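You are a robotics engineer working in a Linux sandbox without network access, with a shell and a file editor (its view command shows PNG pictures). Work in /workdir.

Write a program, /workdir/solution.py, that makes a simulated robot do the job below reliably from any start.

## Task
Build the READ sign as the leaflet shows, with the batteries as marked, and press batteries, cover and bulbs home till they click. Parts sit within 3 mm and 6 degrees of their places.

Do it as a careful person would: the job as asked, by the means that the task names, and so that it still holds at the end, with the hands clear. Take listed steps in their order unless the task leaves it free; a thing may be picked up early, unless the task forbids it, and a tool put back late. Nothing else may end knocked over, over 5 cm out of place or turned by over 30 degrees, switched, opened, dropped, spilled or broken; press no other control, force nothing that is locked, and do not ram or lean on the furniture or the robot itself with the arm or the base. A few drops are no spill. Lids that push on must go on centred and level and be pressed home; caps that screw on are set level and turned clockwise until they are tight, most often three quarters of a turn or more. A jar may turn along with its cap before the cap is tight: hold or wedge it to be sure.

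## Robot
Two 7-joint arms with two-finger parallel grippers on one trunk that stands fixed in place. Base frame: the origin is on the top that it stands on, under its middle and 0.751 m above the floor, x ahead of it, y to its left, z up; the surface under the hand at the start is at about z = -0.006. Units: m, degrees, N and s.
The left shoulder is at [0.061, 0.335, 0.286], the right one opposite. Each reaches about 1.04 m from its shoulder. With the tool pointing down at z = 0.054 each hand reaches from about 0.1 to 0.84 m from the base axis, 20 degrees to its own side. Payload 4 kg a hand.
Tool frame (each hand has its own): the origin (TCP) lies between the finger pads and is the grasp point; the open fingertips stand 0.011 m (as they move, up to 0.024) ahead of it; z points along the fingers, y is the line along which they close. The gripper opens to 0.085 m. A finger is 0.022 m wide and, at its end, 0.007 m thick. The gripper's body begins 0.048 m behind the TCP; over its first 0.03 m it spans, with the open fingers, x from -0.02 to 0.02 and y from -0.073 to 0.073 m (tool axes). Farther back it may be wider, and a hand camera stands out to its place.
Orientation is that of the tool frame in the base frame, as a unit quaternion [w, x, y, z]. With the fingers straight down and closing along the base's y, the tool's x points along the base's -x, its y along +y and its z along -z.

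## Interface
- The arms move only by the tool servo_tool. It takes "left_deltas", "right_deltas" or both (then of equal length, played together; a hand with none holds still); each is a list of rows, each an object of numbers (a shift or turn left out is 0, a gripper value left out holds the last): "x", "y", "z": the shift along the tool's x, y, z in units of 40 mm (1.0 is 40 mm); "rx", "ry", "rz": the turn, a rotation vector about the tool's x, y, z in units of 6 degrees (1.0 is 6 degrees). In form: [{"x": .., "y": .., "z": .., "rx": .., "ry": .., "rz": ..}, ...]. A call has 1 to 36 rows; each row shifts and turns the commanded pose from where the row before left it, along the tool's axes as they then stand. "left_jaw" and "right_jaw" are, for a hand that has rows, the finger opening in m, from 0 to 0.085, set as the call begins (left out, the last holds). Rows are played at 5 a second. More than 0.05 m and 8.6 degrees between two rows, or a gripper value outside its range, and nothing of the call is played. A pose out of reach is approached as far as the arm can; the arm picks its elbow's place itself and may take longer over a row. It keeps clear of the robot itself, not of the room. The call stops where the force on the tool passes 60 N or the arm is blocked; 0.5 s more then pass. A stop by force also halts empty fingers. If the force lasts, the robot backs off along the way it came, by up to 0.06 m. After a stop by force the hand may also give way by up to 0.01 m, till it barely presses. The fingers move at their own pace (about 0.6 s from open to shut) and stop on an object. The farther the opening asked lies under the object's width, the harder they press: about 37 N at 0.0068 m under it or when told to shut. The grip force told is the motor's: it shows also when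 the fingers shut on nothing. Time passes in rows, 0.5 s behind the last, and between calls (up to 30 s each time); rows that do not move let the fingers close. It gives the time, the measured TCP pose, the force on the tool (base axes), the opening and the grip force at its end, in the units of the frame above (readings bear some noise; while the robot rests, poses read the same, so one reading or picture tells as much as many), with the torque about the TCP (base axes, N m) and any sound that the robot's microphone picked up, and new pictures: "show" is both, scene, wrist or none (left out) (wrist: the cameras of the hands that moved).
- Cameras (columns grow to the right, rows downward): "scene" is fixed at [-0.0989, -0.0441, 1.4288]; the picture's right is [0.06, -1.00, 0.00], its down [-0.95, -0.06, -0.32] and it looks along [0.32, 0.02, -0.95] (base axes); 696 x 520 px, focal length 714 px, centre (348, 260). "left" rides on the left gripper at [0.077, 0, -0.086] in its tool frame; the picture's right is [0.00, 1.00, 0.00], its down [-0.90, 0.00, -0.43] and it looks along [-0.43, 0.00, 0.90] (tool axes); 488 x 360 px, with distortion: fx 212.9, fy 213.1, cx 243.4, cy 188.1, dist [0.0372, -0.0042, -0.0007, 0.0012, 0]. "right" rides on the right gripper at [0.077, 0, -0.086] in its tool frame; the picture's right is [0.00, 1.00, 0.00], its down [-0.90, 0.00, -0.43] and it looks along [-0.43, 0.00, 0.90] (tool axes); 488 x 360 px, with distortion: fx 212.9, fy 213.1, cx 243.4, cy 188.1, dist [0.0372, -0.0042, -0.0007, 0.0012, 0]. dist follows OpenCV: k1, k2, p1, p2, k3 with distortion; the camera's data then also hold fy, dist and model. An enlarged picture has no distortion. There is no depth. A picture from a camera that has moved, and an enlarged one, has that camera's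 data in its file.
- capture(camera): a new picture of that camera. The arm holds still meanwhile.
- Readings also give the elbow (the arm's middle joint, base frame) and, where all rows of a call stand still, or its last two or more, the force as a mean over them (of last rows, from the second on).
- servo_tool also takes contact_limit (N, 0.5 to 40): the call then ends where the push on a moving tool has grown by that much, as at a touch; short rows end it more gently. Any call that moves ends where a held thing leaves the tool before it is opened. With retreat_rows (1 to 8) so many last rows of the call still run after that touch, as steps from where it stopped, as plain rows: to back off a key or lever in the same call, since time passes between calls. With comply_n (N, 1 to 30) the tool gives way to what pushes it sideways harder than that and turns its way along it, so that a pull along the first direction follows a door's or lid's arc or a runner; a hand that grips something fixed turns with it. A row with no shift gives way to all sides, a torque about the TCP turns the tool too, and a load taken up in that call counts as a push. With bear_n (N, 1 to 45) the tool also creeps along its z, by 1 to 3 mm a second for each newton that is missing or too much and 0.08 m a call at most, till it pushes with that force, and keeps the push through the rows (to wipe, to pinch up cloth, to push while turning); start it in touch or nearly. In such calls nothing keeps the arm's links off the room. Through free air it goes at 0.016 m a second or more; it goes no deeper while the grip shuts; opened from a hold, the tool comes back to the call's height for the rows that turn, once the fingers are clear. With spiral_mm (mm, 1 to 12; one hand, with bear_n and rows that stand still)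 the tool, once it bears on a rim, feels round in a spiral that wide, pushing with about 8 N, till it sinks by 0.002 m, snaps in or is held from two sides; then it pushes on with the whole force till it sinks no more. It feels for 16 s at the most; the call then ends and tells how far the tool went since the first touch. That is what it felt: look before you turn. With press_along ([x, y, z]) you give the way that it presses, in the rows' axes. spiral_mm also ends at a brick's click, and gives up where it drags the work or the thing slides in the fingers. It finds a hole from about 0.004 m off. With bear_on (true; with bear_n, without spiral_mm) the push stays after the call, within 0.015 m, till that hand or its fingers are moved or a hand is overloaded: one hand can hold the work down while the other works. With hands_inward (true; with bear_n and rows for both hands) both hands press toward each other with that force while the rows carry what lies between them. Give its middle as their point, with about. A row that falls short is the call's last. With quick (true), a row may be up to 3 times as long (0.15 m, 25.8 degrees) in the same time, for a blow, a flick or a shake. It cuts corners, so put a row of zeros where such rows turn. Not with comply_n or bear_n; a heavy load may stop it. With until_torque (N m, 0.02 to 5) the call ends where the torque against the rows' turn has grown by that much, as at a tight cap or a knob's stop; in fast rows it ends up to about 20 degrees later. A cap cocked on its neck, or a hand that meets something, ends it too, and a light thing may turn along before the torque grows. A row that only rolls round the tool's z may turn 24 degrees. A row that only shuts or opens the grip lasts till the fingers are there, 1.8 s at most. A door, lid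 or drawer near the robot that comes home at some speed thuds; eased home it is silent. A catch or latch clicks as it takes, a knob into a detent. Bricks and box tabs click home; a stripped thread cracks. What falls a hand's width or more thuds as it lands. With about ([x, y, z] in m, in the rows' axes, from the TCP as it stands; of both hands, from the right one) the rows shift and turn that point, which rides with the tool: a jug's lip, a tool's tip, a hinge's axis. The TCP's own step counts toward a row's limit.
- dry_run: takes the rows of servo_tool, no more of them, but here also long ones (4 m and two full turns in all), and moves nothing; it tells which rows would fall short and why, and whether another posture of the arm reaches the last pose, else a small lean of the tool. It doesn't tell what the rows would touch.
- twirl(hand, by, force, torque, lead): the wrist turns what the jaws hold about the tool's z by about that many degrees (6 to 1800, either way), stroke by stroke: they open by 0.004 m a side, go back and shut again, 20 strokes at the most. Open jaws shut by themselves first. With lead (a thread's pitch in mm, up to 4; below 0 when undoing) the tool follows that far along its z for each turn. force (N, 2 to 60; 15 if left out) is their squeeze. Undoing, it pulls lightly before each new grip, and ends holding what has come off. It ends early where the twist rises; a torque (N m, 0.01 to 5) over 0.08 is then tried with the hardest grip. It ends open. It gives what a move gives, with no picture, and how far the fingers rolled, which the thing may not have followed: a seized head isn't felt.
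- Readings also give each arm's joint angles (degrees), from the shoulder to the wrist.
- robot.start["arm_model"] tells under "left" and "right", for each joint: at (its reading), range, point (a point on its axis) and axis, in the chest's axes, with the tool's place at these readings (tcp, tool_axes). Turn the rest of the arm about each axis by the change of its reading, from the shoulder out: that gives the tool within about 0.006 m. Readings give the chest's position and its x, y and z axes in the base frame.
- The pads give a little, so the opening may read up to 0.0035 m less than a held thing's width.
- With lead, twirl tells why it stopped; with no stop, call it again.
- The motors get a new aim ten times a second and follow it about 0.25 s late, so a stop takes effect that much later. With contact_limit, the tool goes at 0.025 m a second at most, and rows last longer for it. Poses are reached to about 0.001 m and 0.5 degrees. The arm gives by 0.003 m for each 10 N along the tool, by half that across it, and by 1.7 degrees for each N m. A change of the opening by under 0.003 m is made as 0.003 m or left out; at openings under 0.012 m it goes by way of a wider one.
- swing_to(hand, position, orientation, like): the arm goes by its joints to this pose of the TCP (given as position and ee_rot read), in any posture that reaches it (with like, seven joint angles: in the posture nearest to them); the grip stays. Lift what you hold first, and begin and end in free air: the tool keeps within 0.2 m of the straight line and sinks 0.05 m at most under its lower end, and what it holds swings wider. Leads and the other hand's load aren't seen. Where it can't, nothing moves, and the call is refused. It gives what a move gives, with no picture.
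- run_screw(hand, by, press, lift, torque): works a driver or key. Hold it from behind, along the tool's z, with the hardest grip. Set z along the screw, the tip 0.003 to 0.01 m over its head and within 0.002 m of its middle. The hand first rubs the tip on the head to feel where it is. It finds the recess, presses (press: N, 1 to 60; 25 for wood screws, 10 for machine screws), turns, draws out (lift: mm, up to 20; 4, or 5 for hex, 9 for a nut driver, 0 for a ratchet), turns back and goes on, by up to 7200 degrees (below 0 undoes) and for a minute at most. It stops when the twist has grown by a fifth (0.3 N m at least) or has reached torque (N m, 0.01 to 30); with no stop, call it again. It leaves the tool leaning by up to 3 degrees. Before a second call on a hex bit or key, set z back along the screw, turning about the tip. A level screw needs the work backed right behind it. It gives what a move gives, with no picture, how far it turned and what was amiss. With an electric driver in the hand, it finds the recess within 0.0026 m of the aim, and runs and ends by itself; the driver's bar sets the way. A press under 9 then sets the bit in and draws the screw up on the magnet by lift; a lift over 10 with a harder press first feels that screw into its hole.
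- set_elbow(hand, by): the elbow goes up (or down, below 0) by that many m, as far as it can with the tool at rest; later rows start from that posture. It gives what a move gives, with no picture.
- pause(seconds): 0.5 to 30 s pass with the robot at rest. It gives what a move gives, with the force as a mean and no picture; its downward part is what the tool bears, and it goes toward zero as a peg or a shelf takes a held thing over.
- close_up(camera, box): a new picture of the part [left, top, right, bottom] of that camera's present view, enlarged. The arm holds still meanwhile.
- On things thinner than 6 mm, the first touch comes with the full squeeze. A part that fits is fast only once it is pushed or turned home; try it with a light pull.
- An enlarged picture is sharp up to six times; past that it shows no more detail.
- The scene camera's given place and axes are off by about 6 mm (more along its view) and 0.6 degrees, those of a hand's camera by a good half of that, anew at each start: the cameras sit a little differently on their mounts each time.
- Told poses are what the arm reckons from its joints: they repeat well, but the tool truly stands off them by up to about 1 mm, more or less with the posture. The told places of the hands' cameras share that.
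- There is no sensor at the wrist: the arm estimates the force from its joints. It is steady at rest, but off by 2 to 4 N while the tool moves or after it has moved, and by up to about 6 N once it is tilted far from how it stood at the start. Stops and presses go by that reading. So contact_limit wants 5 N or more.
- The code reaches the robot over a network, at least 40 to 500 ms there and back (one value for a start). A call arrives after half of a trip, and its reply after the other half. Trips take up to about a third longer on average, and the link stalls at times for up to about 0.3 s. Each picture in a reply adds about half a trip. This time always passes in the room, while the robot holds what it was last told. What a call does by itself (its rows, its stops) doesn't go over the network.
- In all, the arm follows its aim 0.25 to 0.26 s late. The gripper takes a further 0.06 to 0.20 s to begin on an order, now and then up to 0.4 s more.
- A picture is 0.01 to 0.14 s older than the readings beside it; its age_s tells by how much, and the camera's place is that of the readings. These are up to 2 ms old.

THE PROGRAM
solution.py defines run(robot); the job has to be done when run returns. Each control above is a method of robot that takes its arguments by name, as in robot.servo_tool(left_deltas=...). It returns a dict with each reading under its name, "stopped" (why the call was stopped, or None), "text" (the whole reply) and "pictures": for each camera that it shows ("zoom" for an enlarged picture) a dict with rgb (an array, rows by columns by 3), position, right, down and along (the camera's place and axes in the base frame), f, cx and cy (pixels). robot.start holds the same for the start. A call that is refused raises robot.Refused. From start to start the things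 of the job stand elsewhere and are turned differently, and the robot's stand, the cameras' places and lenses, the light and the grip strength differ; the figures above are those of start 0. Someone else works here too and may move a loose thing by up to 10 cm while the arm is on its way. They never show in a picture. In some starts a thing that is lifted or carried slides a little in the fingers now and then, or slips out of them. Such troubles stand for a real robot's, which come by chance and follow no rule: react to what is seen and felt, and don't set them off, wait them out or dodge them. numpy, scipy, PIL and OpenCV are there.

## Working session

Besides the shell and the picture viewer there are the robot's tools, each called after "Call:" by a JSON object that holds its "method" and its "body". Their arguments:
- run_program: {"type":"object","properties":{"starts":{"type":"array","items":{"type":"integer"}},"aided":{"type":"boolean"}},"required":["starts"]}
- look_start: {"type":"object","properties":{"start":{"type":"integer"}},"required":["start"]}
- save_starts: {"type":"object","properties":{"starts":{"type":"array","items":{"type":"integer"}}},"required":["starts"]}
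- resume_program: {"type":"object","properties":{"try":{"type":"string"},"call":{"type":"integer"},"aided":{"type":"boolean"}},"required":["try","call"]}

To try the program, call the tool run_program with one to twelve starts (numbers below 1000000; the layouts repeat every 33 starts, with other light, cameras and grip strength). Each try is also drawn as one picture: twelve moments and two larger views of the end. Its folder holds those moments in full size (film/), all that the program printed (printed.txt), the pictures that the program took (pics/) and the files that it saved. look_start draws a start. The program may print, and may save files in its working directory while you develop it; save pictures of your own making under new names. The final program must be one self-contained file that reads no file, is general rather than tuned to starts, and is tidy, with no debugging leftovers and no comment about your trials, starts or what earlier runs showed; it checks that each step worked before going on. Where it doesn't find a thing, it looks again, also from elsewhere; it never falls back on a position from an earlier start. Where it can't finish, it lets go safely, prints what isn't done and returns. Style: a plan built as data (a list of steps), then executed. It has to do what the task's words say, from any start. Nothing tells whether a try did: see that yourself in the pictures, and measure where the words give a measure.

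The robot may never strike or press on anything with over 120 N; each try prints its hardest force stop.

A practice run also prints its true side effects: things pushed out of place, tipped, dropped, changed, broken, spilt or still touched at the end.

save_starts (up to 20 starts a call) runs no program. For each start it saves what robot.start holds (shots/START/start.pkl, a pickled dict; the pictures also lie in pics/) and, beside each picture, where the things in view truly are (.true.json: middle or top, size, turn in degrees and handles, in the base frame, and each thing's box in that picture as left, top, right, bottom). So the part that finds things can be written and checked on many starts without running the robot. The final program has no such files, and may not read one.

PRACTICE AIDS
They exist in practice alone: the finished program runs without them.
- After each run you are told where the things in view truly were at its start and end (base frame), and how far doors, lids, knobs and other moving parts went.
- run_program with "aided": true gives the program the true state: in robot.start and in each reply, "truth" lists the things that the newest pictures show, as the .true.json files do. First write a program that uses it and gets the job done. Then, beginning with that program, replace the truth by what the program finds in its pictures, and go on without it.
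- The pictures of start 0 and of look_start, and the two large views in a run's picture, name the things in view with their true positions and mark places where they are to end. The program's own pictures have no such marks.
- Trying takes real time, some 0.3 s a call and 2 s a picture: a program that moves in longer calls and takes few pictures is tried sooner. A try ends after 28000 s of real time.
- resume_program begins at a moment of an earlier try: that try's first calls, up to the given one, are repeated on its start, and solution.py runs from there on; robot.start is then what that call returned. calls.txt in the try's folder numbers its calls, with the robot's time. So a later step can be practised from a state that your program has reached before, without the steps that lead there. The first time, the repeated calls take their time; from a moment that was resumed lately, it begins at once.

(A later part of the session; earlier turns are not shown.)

View /tmp/a.png

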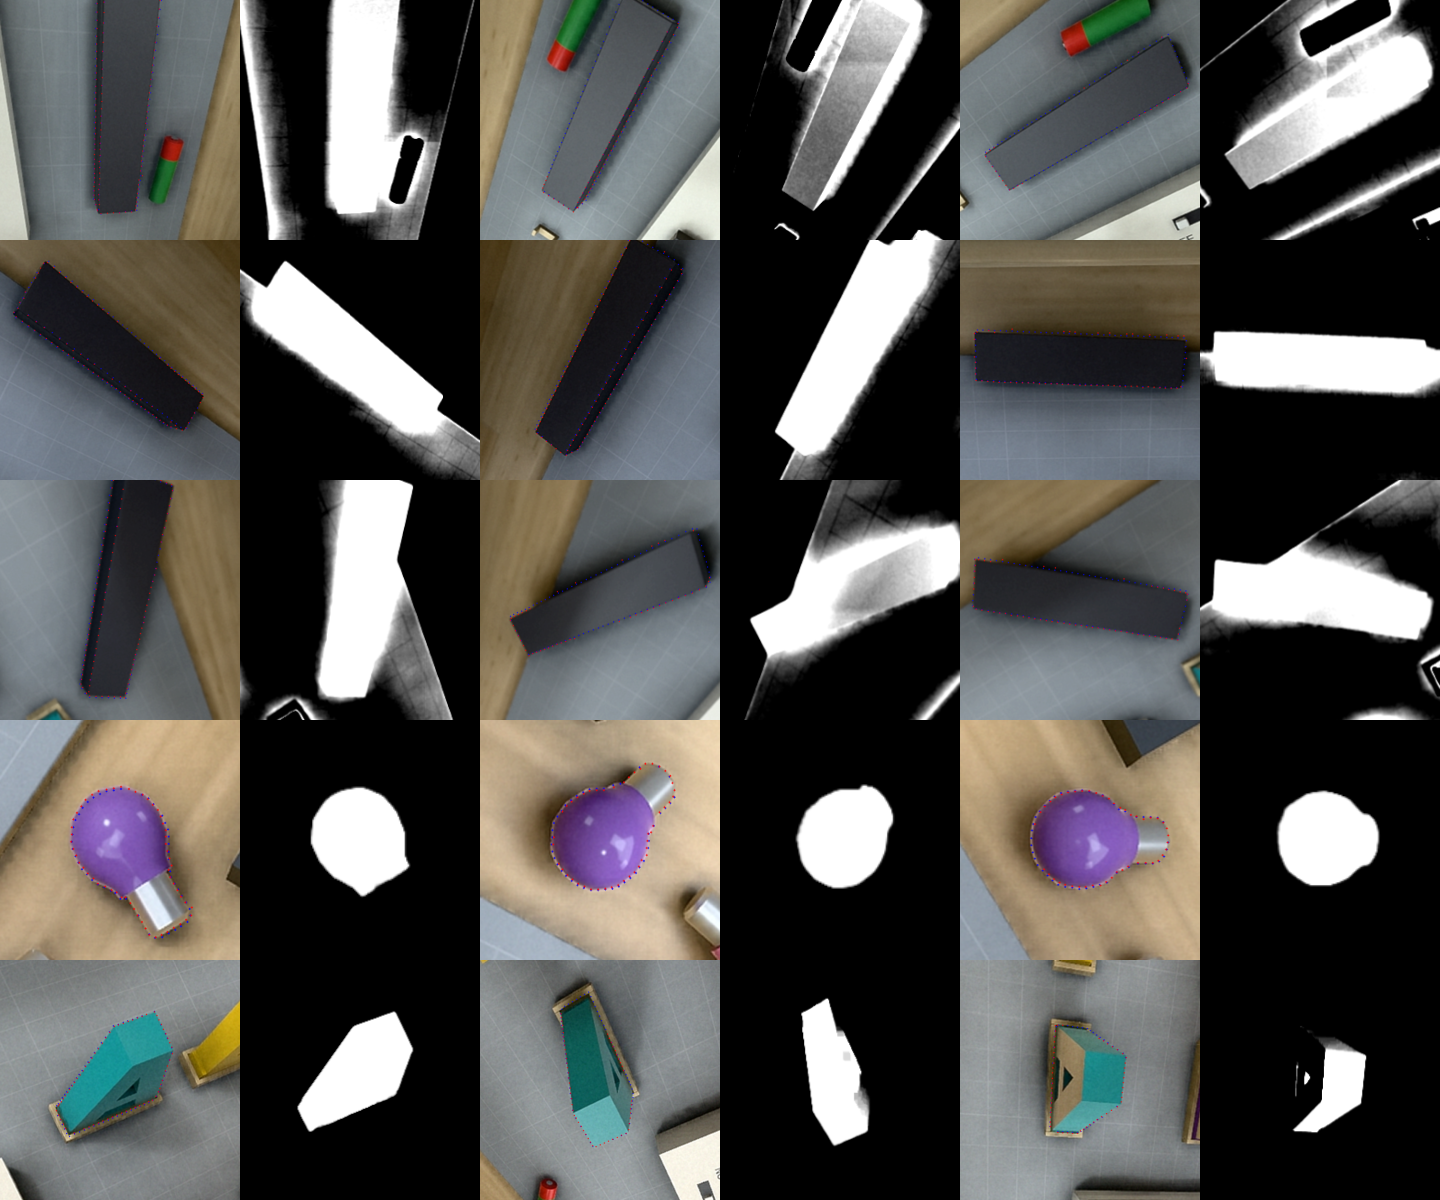

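```bash
cd /workdir; ls; wc -l src/*; cat src/10_geometry.py src/20_arm.py
```

```text
dev
pics
runs
shots
solution.py
src
start0
  196 src/10_geometry.py
  139 src/20_arm.py
  214 src/40_vision.py
   39 src/45_kit.py
  131 src/46_parts.py
  149 src/47_finding.py
   33 src/48_plan.py
  270 src/50_rig.py
   99 src/60_sign.py
   99 src/70_bench.py
 1369 total
"""Builds the READ sign: batteries, cover, letters and bulbs, in the leaflet's order.

Lengths are in m, angles in degrees, forces in N. A pose is a 4 x 4 matrix; most
functions also take stacks of poses.
"""
import itertools
from dataclasses import dataclass, field, replace

import cv2
import numpy as np
from scipy import ndimage
from scipy.optimize import least_squares
from scipy.sparse.csgraph import dijkstra
from scipy.spatial.transform import Rotation

# ---------------------------------------------------------------- geometry

X, Y, Z = np.eye(3)
ORIGIN = np.zeros(3)
DOWN = np.diag([1.0, -1.0, -1.0])  # fingers down, hand camera toward +x


def norm(v):
    return np.linalg.norm(v, axis=-1)


def unit(v):
    return v / np.maximum(norm(v), 1e-12)[..., None]


def dot(a, b):
    return np.sum(a * b, axis=-1)


def heading(v):
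    return np.degrees(np.arctan2(v[..., 1], v[..., 0]))


def angle_between(a, b):
    return np.degrees(np.arccos(np.clip(dot(unit(a), unit(b)), -1, 1)))


def rotation(vector):
    """Rotation matrices of rotation vectors."""
    vector = np.asarray(vector, float)
    flat = Rotation.from_rotvec(vector.reshape(-1, 3), degrees=True).as_matrix()
    return flat.reshape(vector.shape + (3,))


def rotation_vector(matrix):
    return Rotation.from_matrix(matrix).as_rotvec(degrees=True)


def turn(axis, degrees):
    return rotation(np.asarray(degrees, float)[..., None] * axis)


def shortest_turn(a, b):
    """The least rotation that takes direction a to direction b."""
    return turn(unit(np.cross(a, b)), angle_between(a, b))


def pose(position=ORIGIN, axes=np.eye(3)):
    position = np.asarray(position, float)
    out = np.zeros(np.broadcast_shapes(position.shape[:-1], axes.shape[:-2]) + (4, 4))
    out[..., :3, :3], out[..., :3, 3], out[..., 3, 3] = axes, position, 1
    return out


def place_of(frame):
    return frame[..., :3, 3]


def axes_of(frame):
    return frame[..., :3, :3]


def inverse(frame):
    back = np.swapaxes(axes_of(frame), -1, -2)
    return pose(-(back @ place_of(frame)[..., None])[..., 0], back)


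def apply(frame, points):
    """Points (n, 3) given in a frame, as seen from outside it."""
    return points @ np.swapaxes(axes_of(frame), -1, -2) + place_of(frame)[..., None, :]


def at(frame, point):
    return axes_of(frame) @ np.asarray(point, float) + place_of(frame)


def shifted(frame, by):
    return pose(place_of(frame) + by, axes_of(frame))


def nudged(frame, change):
    """A frame moved by a shift and a rotation vector along its own axes."""
    return frame @ pose(change[:3], rotation(change[3:6]))


def gap(a, b):
    """Distance and angle between two poses."""
    step = inverse(a) @ b
    return norm(place_of(step)), norm(rotation_vector(axes_of(step)))


def combinations(*choices):
    """One column for each list of choices, with a row for each way to combine them."""
    return np.array(list(itertools.product(*choices)), float).T


def circle(radius, count=32):
    return turn(Z, np.arange(count) * 360 / count) @ (radius * X)


def sphere(radius, count):
    """Points spread evenly over a ball."""
    height = np.linspace(-1, 1, count)[:, None]
    return radius * (height * Z + np.sqrt(1 - height ** 2) * (turn(Z, 137.508 * np.arange(count)) @ X))


@dataclass
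class Solid:
    """A box with rounded edges; a flat one is a capsule or a ball."""
    frame: np.ndarray
    half: np.ndarray
    radius: float = 0.0

    @classmethod
    def box(cls, low, high, radius=0.0):
        low, high = np.array(low, float), np.array(high, float)
        return cls(pose((low + high) / 2), (high - low) / 2 - radius, radius)

    @classmethod
    def rod(cls, a, b, radius):
        a, b = np.array(a, float), np.array(b, float)
        return cls(pose((a + b) / 2, shortest_turn(Z, b - a)), Z * norm(b - a) / 2, radius)

    def within(self, frame):
        return replace(self, frame=frame @ self.frame)

    def grown(self, by):
        return replace(self, radius=self.radius + by)

    def beyond_faces(self, local):
        return np.abs(local) - self.half

    def distance(self, points):
        out = self.beyond_faces((points - place_of(self.frame)) @ axes_of(self.frame))
        return norm(np.maximum(out, 0)) + np.minimum(out.max(-1), 0) - self.radius


class Cylinder(Solid):
    """The cylinder along z that fills the box."""

    def beyond_faces(self, local):
        return np.stack([norm(local[..., :2]), np.abs(local[..., 2])], -1) - self.half[1:]


def balls_in(low, high, radius):
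    """Rows of (x, y, z, radius) that fill a box."""
    spans = []
    for a, b in zip(np.minimum(low, high) + radius, np.maximum(low, high) - radius):
        count = int(np.ceil((b - a) / (1.7 * radius) - 1e-6)) + 1
        spans.append(np.linspace(a, b, count) if count > 1 else [(a + b) / 2])
    return combinations(*spans, [radius]).T


def moved_balls(frame, balls):
    centres = apply(frame, balls[:, :3])
    return np.concatenate([centres, np.broadcast_to(balls[:, 3:], centres.shape[:-1] + (1,))], -1)


def clearances(balls, solids, cap=0.06):
    """How far each ball is from the nearest solid, up to cap."""
    flat = balls.reshape(-1, 4)
    room = np.full(len(flat), cap)
    columns = np.ascontiguousarray(flat.T)
    low = (columns[:3] - columns[3]).min(1, initial=np.inf)
    high = (columns[:3] + columns[3]).max(1, initial=-np.inf)
    for solid in solids:
        reach = np.abs(axes_of(solid.frame)) @ solid.half + solid.radius + cap
        if np.any((place_of(solid.frame) - reach > high) | (place_of(solid.frame) + reach < low)):
            continue
        near = np.ones(len(flat), bool)
        for column, middle, span in zip(columns, place_of(solid.frame), reach):
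            near &= np.abs(column - middle) < span + columns[3]
        close = flat[near]
        room[near] = np.minimum(room[near], solid.distance(close[:, :3]) - close[:, 3])
    return room.reshape(balls.shape[:-1])


def clearance(balls, solids, cap=0.06):
    return clearances(balls, solids, cap).min(-1)


# ---------------------------------------------------------------- the robot's build

HANDS = ("left", "right")
OTHER = {"left": "right", "right": "left"}
WIDEST_JAW = 0.085
CAMERA_MAST = [Solid.rod([0, 0, 0.1], [-0.24, 0, 1.0], 0.025),
               Solid.box([-0.12, -0.03, 0.06], [0.085, 0.03, 0.125]),
               Solid.box([-0.065, -0.065, -0.05], [0.065, 0.065, 0.08], 0.03)]


def fingertip(jaw):
    """How far the fingertips stand ahead of the TCP at this opening."""
    return np.sqrt(0.0571 ** 2 - (jaw / 2 - 0.0052) ** 2) - 0.0324


def finger_balls(jaw):
    """The two pads and their backs, in the tool frame."""
    inner, tip = jaw / 2, fingertip(jaw)
    one = np.vstack([
        balls_in([-0.0113, inner, tip - 0.003], [0.0113, inner + 0.0075, tip + 0.0003], 0.0019),
        balls_in([-0.011, inner, tip - 0.037], [0.011, inner + 0.0075, tip - 0.002], 0.00375),
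        balls_in([-0.0075, inner + 0.005, tip - 0.04], [0.0075, inner + 0.0142, tip - 0.004], 0.0046)])
    return np.vstack([one, one * [1, -1, 1, 1]])


def gripper_balls(jaw):
    """Knuckles, palm, cameras and wrist, in the tool frame."""
    inner, tip = jaw / 2, fingertip(jaw)
    link = np.linspace([0.006, inner + 0.025, tip - 0.05, 0.009],
                       [0.006, min(0.061, 0.052 + inner / 2), -0.062 - 0.55 * inner, 0.01], 5)
    one = np.vstack([
        balls_in([-0.02, inner, tip - 0.051], [0.02, inner + 0.016, tip - 0.036], 0.008),
        balls_in([-0.02, 0.6 * inner, tip - 0.07], [0.02, 0.6 * inner + 0.02, tip - 0.05], 0.01),
        link, link * [-1, 1, 1, 1]])
    return np.vstack([
        one, one * [1, -1, 1, 1],
        balls_in([-0.021, -0.044, -0.11], [0.021, 0.044, -0.048], 0.021),
        balls_in([-0.058, -0.02, -0.121], [-0.03, 0.02, -0.079], 0.012),
        balls_in([0.03, -0.048, -0.172], [0.083, 0.048, -0.138], 0.017),
        balls_in([-0.042, -0.042, -0.3], [0.042, 0.042, -0.085], 0.042),
        [[0.081, 0, -0.099, 0.021], [0.052, 0, -0.115, 0.012]]])


def hand_balls(jaw):
    return np.vstack([finger_balls(jaw), gripper_balls(jaw)])


def finger_solids(jaw):
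    """What of a hand can hide things from a camera, in the tool frame."""
    inner, tip = jaw / 2, fingertip(jaw)
    one = [Solid.box([-0.011, inner, tip - 0.038], [0.011, inner + 0.0075, tip]),
           Solid.box([-0.0075, inner, tip - 0.04], [0.0075, inner + 0.014, tip - 0.004]),
           Solid.box([-0.02, inner, tip - 0.1], [0.02, inner + 0.034, tip - 0.037], 0.006),
           Solid.rod([0, inner + 0.025, tip - 0.052], [0, 0.057, -0.062 - 0.55 * inner], 0.014)]
    return one + [solid.within(pose(axes=turn(Z, 180))) for solid in one]


class Arm:
    """Kinematics of one arm, in the base frame."""

    def __init__(self, model, chest):
        self.known = np.array(model["at"])
        self.limits = np.array(model["range"]).T
        self.points = apply(chest, np.array(model["point"]))
        self.axes = unit(np.array(model["axis"]) @ axes_of(chest).T)
        self.tool = chest @ pose(model["tcp"], rotation(rotation_vector(np.array(model["tool_axes"]).T)))
        points, axes, tool = self.forward(np.zeros(7))
        self.shoulder = np.r_[points[0, :2], points[1, 2]]
        self.lengths = np.diff([points[1, 2], points[3, 2], points[5, 2], tool[2, 3]])
        self.signs = np.sign(axes.sum(-1))
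        self.upright_axes = axes_of(tool)

    def forward(self, joints):
        """Each joint's place and axis, and the tool's pose."""
        chain, points, axes = pose(np.zeros(joints.shape[:-1] + (3,))), [], []
        for i, (point, axis) in enumerate(zip(self.points, self.axes)):
            points.append(at(chain, point))
            axes.append(axes_of(chain) @ axis)
            swing = turn(axis, joints[..., i] - self.known[i])
            chain = chain @ pose(point - swing @ point, swing)
        return np.stack(points, -2), np.stack(axes, -2), chain @ self.tool

    def follow(self, joints, target, steps=4):
        """The joint angles near the given ones that reach the target, and whether they do."""
        for step in range(steps + 1):
            points, axes, tool = self.forward(joints)
            twist = np.cross(axes_of(tool), axes_of(target), axis=-2).sum(-1) / 2
            miss = np.concatenate([place_of(target) - place_of(tool), 0.3 * twist], -1)
            if step < steps:
                slope = np.concatenate([np.cross(axes, place_of(tool)[..., None, :] - points), 0.3 * axes], -1)
                damped = np.swapaxes(slope, -1, -2) @ slope + 1e-4 * np.eye(6)
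                joints = joints + np.degrees(slope @ np.linalg.solve(damped, miss[..., None]))[..., 0]
        return joints, norm(miss) < 0.001

    def postures(self, targets, swivels):
        """Joint angles (target, swivel, 7) with the elbow swung so far from its highest place."""
        upper, fore, hand = self.lengths
        targets = targets[:, None]
        reach = place_of(targets) - hand * targets[..., :3, 2] - self.shoulder
        span, out = np.clip(norm(reach), 0.15, upper + fore - 0.002), unit(reach)
        hinge = (turn(out, swivels) @ unit(np.cross(Z, out))[..., None])[..., 0]
        lift = np.degrees(np.arccos((upper ** 2 + span ** 2 - fore ** 2) / (2 * upper * span)))
        bend = np.degrees(np.arccos((span ** 2 - upper ** 2 - fore ** 2) / (2 * upper * fore)))
        along = (turn(hinge, -lift) @ out[..., None])[..., 0]
        shoulder = np.stack([np.cross(hinge, along), hinge, along], -1)
        wrist = np.swapaxes(shoulder @ turn(Y, bend), -1, -2) @ axes_of(targets) @ self.upright_axes.T
        joints = np.stack([*self.ball_joint(shoulder), bend + 0 * swivels, *self.ball_joint(wrist)], -1)
        twisted = np.abs(joints[..., 2]) > 90
        joints[twisted, :3] = (joints[twisted, :3] * [1, -1, 1] + [0, 180, 0]) % 360 - 180
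        return self.follow(joints * self.signs, targets, 2)

    @staticmethod
    def ball_joint(axes):
        return heading(axes[..., 2]), angle_between(axes[..., 2], Z), heading(axes[..., 2, :] * [-1, 1, 1])

    def slack(self, joints):
        """How far each joint is from its nearer limit."""
        return np.minimum(joints - self.limits[0], self.limits[1] - joints)

    def link_balls(self, points):
        """The elbow and the forearm."""
        shares = np.linspace(0, 1, 7)[:, None]
        centres = points[..., 3:4, :] * (1 - shares) + points[..., 5:6, :] * shares
        return np.concatenate([centres, np.full(centres.shape[:-1] + (1,), 0.056)], -1)

    def foot(self):
        x, y, z = self.shoulder
        return [Solid.rod([x, y, 0], [x, y, 0.15], 0.049), Solid.rod([x, y, 0.22], [x, y, z], 0.068),
                Solid.box([x - 0.056, y - 0.056, -0.02], [x + 0.056, y + 0.056, 0.003])]

    def solids(self, joints):
        """The arm and its hand without the fingers."""
        points, _, tool = self.forward(joints)
        return [Solid.rod(points[1], points[3], 0.062), Solid.rod(points[3], points[5], 0.056),
                Solid.rod(points[5], at(tool, -0.12 * Z), 0.045),
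                Solid.box([-0.06, -0.05, -0.175], [0.1, 0.05, -0.075], 0.02).within(tool),
                Solid.box([-0.02, -0.043, -0.1], [0.02, 0.043, -0.048], 0.015).within(tool)]
```

```bash
cd /workdir; cat src/40_vision.py src/45_kit.py
```

```text
# ---------------------------------------------------------------- pictures

# Hue, hue tolerance and least saturation of the kit's colours under white light.
COLOURS = {"pink": (338, 17, 0.22), "yellow": (51, 9.5, 0.46), "teal": (180, 18, 0.33),
           "purple": (276, 19, 0.25), "green": (132, 24, 0.3), "red": (5, 13, 0.55)}


def ramp(value, low, high):
    return np.clip((value - low) / (high - low), 0, 1)


def hue_saturation_value(rgb):
    return np.moveaxis(cv2.cvtColor(np.float32(rgb), cv2.COLOR_RGB2HSV), -1, 0)


def likeness(rgb, colour):
    """How much each pixel has this colour, from 0 to 1; for "dark" a measure without scale."""
    if colour == "dark":
        return -np.log(rgb[..., 2] + 0.04)
    hue, saturation, value = hue_saturation_value(rgb)
    middle, tolerance, least = COLOURS[colour]
    off = np.abs((hue - middle + 180) % 360 - 180)
    return (ramp(off, 1.25 * tolerance, 0.75 * tolerance) * ramp(saturation, least - 0.06, least + 0.06)
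            * ramp(value, 0.03, 0.08))


@dataclass
class Crease:
    """A sharp edge that shows within an outline while the camera sees all of these faces."""
    start: np.ndarray
    end: np.ndarray
    faces: tuple


@dataclass
class Piece:
    """A convex piece of a thing, in one colour (None for bare metal or wood)."""
    points: np.ndarray
    colour: str
    back_only: bool = False
    creases: list = field(default_factory=list)

    @classmethod
    def box(cls, low, high, colour):
        return cls(combinations(*zip(low, high)).T, colour)

    @classmethod
    def turned(cls, profile, colour):
        """A round piece, from pairs of radius and z in mm."""
        return cls(np.vstack([circle(radius) + z * Z for radius, z in profile]) / 1000, colour)


def far_to_near(pieces, seen_at):
    """The pieces that show, in the order of painting. They are listed from +z to -z."""
    if dot(place_of(seen_at), seen_at[:3, 2]) > 0:
        return pieces
    return [piece for piece in pieces[::-1] if not piece.back_only]


def paint(canvas, pixels, value):
    cv2.fillConvexPoly(canvas, cv2.convexHull(np.int32(16 * pixels.clip(-2e3, 2e3))), value, shift=4)


def in_sight(eyes, points, solids, margin=0.001):
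    """Whether the lines from the points to the eyes pass all solids."""
    shares = np.linspace(0.08, 0.95, 36)[:, None] ** 2
    line = points[..., None, :] + (eyes - points)[..., None, :] * shares
    balls = np.concatenate([line, np.zeros(line.shape[:-1] + (1,))], -1)
    return clearance(balls, solids, abs(margin) + 0.001) > margin


@dataclass(eq=False)
class View:
    """A picture without distortion, from a hand's camera."""
    hand: str
    rgb: np.ndarray
    focus: float
    centre: np.ndarray
    camera: np.ndarray
    screens: list
    masks: dict = field(default_factory=dict)

    def pixels(self, points):
        """Columns and rows of points in the camera's frame."""
        return self.focus * points[..., :2] / np.maximum(points[..., 2:], 1e-3) + self.centre

    def project(self, points):
        return self.pixels((points - place_of(self.camera)) @ axes_of(self.camera))

    def shows(self, pixels, border=0):
        return np.all((pixels > border) & (pixels < np.array(self.rgb.shape[1::-1]) - 1 - border), -1)

    def colours_at(self, pixels):
        return cv2.remap(self.rgb, np.float32(pixels), None, cv2.INTER_CUBIC,
                         borderMode=cv2.BORDER_REPLICATE).clip(0)

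    def rays(self, pixels):
        flat = (pixels - self.centre) / self.focus
        return unit(np.concatenate([flat, np.ones(flat.shape[:-1] + (1,))], -1) @ axes_of(self.camera).T)

    def kernel(self, length):
        """A square of pixels that is about this long on the bench."""
        return np.ones([int(length * self.focus / max(self.camera[2, 3], 0.12)) | 1] * 2, np.uint8)

    def mask(self, colour):
        """How much each pixel has this colour, from 0 to 1."""
        if colour not in self.masks:
            rgb = cv2.GaussianBlur(self.rgb, (0, 0), 0.7)
            if colour == "dark":
                _, saturation, value = hue_saturation_value(rgb)
                around = cv2.morphologyEx(value.copy(), cv2.MORPH_CLOSE, self.kernel(0.07))
                self.masks[colour] = (ramp(value / around.clip(0.15, 0.55), 0.88, 0.6)
                                      * ramp(saturation * value, 0.12, 0.08))
            else:
                self.masks[colour] = cv2.morphologyEx(likeness(rgb, colour), cv2.MORPH_CLOSE, self.kernel(0.005))
        return self.masks[colour]

    def outline(self, pieces, seen_at):
        """Points round the pieces (in their own frame), outward directions in the picture, colours."""
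        hulls, rims = [], []
        for piece in far_to_near(pieces, seen_at):
            flat = self.pixels(apply(seen_at, piece.points))
            order = cv2.convexHull(np.float32(flat), returnPoints=False)[:, 0]
            loop = np.r_[order, order[0]]
            sides = np.diff(flat[loop], axis=0)
            outward = unit(sides[:, ::-1] * [1, -1])
            hulls.append((outward, dot(outward, flat[order])))
            walked = np.r_[0, np.cumsum(norm(sides))]
            count = int(np.clip(walked[-1] / 5, 12, 90))
            stations = (np.arange(count) + 0.5) * walked[-1] / count
            side = np.clip(np.searchsorted(walked, stations) - 1, 0, len(sides) - 1)
            share = ((stations - walked[side]) / np.maximum(norm(sides[side]), 1e-9))[:, None]
            points = piece.points[loop[side]] * (1 - share) + piece.points[loop[side + 1]] * share
            rims.append((points, outward[side], piece.colour))
        for i, (points, outward, colour) in enumerate(rims):
            flat = self.pixels(apply(seen_at, points))
            free = self.shows(flat, 4)
            for normals, offsets in hulls[:i]:
                free &= ((flat + 2 * outward) @ normals.T - offsets).max(1) > 1
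            for normals, offsets in hulls[i + 1:]:
                free &= (flat @ normals.T - offsets).max(1) > 1
            if free.any():
                yield points[free], outward[free], colour
        eye = place_of(inverse(seen_at))
        for crease in (crease for piece in pieces for crease in piece.creases):
            if all(angle_between(eye - crease.start, face) < 82 for face in crease.faces):
                run = np.diff(self.pixels(apply(seen_at, np.array([crease.start, crease.end]))), axis=0)
                points = np.linspace(crease.start, crease.end, int(np.clip(norm(run[0]) / 8, 4, 36)))[1:-1]
                points = points[self.shows(self.pixels(apply(seen_at, points)), 4)]
                yield points, unit(run[:, ::-1] * [1, -1]).repeat(len(points), 0), None

    def edges(self, pieces, seen_at, reach, screens):
        """Model points, edge pixels found within reach of them, directions; and the share found."""
        found, wanted = [np.zeros((0, 7))], 0
        for points, outward, colour in self.outline(pieces, seen_at):
            clear = in_sight(place_of(self.camera), apply(self.camera @ seen_at, points), screens)
            if not clear.any():
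                continue
            points, outward = points[clear], outward[clear]
            local = apply(seen_at, points)
            span = max(2.0, reach * self.focus / local[:, 2].mean())
            steps = np.arange(-span - 3, span + 3.01, 0.5)
            middle = self.pixels(local)
            line = middle[:, None] + steps[:, None] * outward[:, None]
            strip = np.mean([self.colours_at(line + aside * outward[:, None, ::-1] * [1, -1])
                             for aside in (-1.5, 0, 1.5)], 0)
            slope = 2 * norm(ndimage.gaussian_filter1d(strip, 1.6, axis=1, order=1))
            drop = np.ones_like(slope)
            if colour:
                inside = ndimage.uniform_filter1d(likeness(strip, colour), 3, axis=1)
                drop = np.roll(inside, 5, 1) - np.roll(inside, -5, 1)
            peak = (slope >= np.roll(slope, 1, 1)) & (slope > np.roll(slope, -1, 1)) & (np.abs(steps) <= span)
            merit = peak * (drop > 0.15) * (slope > 0.012) * drop * np.sqrt(slope) * np.exp(-(steps / span) ** 2)
            best, rows = merit.argmax(1), np.arange(len(points))
            before, top, after = (slope[rows, best + k] for k in (-1, 0, 1))
            offset = steps[best] + 0.25 * (after - before) / np.maximum(2 * top - before - after, 1e-9)
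            found.append(np.hstack([points, middle + offset[:, None] * outward, outward])[merit.max(1) > 0])
            wanted += len(points)
        return np.vstack(found), wanted

    def misses(self, edges, seen_at):
        """By how many pixels the model's points miss their edges."""
        return dot(self.pixels(apply(seen_at, edges[:, :3])) - edges[:, 3:5], edges[:, 5:])


def fit_outlines(sightings, seen_at, spread, reaches):
    """Adjust unknowns, each expected within its spread of 0, till outlines lie on edges.

    sightings lists (view, pieces, screens); seen_at(unknowns) gives, for each, the pieces'
    pose in that camera's frame. Returns the unknowns and, for each outline, the numbers of
    its points that lie on an edge and that should.
    """
    count = len(spread)
    scaled = np.zeros(count + len(sightings))  # the last ones: how much blur has fattened each outline
    for reach in reaches:
        matches = [view.edges(pieces, frame, reach, screens)
                   for (view, pieces, screens), frame in zip(sightings, seen_at(scaled[:count] * spread))]

        def misses(guess):
            return [view.misses(edges, frame) + 0.3 * fat for (view, _, _), (edges, _), frame, fat
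                    in zip(sightings, matches, seen_at(guess[:count] * spread), guess[count:])]

        softness = max(0.6, 500 * reach)

        def cost(guess):
            miss = np.concatenate(misses(guess)) / softness
            return np.r_[np.sign(miss) * np.sqrt(np.log1p(miss ** 2)), guess]

        scaled = least_squares(cost, scaled, max_nfev=15, ftol=1e-4).x
    hits = [np.sum(np.abs(miss) < max(1.0, 0.0004 * view.focus / frame[2, 3]))
            for miss, (view, _, _), frame in zip(misses(scaled), sightings, seen_at(scaled[:count] * spread))]
    return scaled[:count] * spread, np.array(hits), np.array([wanted for _, wanted in matches])


# ---------------------------------------------------------------- the kit and its workbench
# All in the sign's frame: origin on the mat under the middle of the sign's base,
# x toward its back, y toward the first letter.

DECK = 0.028  # height of the base's top
DECK_COLOUR = np.array([1.0, 0.99, 0.94])
TABLE = -0.007
MAT_LOW, MAT_HIGH = np.array([-0.095, -0.43]), np.array([0.205, 0.43])
SOCKETS = [np.array([-0.052, y, DECK]) for y in np.linspace(0.14, -0.14, 8)]
SLOTS = [np.array([0, y, DECK]) for y in np.linspace(0.12, -0.12, 4)]
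CRADLES = [np.array([0.05, y, DECK]) for y in (0.032, -0.032)]
LABELS = [np.array([0.024, y, DECK]) for y in (0.033, -0.031)]
SLOT_HALF, LABEL_HALF = np.array([0.0095, 0.0325, 0]), np.array([0.0073, 0.0248, 0])
DECK_MARKS = ([Piece(circle(0.009) + socket, "dark") for socket in SOCKETS]
              + [Piece.box(slot - SLOT_HALF, slot + SLOT_HALF, "dark") for slot in SLOTS]
              + [Piece.box(label - LABEL_HALF, label + LABEL_HALF, "dark") for label in LABELS])
DECK_CORNERS = combinations([-0.075, 0.075], [-0.17, 0.17], [DECK + 0.002]).T

SIGN_COLOURS = ([Piece(circle(0.009) + socket, "yellow") for socket in SOCKETS]
                + [Piece.box(label - LABEL_HALF, label + LABEL_HALF, "green") for label in LABELS])
BASE = Solid.box([-0.075, -0.17, -0.01], [0.075, 0.17, DECK])
CRADLE_WALLS = [Solid.box([0.0398, low, 0.02], [0.0602, high, 0.039])
                for low, high in ((-0.0605, -0.047), (-0.017, 0.017), (0.047, 0.0605))]
SWITCH = Solid.box([0.043, -0.137, 0.02], [0.065, -0.101, 0.039])
SIGN_SOLIDS = [BASE, *CRADLE_WALLS, SWITCH]

FLOORS = [Solid.box([-0.6, -1, -0.1], [0.8, 1, TABLE]), Solid.box([*MAT_LOW, -0.05], [*MAT_HIGH, 0])]
BULB_RACK = Solid.box([-0.0555, 0.2155, -0.01], [0.065, 0.41, 0.012])
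BATTERY_RESTS = [Solid.box([0.128, y - 0.003, -0.01], [0.15, y + 0.003, 0.011]) for y in (0.027, 0.063, 0.112, 0.148)]
LETTER_STANDS = [Solid.box([x - 0.013, y - 0.036, -0.01], [x + 0.013, y + 0.036, 0.008])
                 for x in (-0.02, 0.085) for y in (-0.245, -0.345)]
SHELF = [Solid.box([0.231, -0.468, 0.103], [0.6, 0.468, 0.215]),
         Solid.box([0.231, -0.468, -0.01], [0.6, -0.442, 0.2]), Solid.box([0.231, 0.442, -0.01], [0.6, 0.468, 0.2]),
         Solid.box([0, -0.35, 0], [0.2, 0.35, 0.32]).within(pose([0.24, 0, 0.21], turn(Y, 25)))]
CLOTH = Solid.box([-0.095, 0.462, -0.08], [0.165, 0.75, 0.09], 0.04)
FURNITURE = [*FLOORS, BULB_RACK, *BATTERY_RESTS, *LETTER_STANDS, *SHELF, CLOTH]
WORK_AREA = Solid.box([-0.36, -0.75, -0.01], [0.36, 0.7, 0.11])
```

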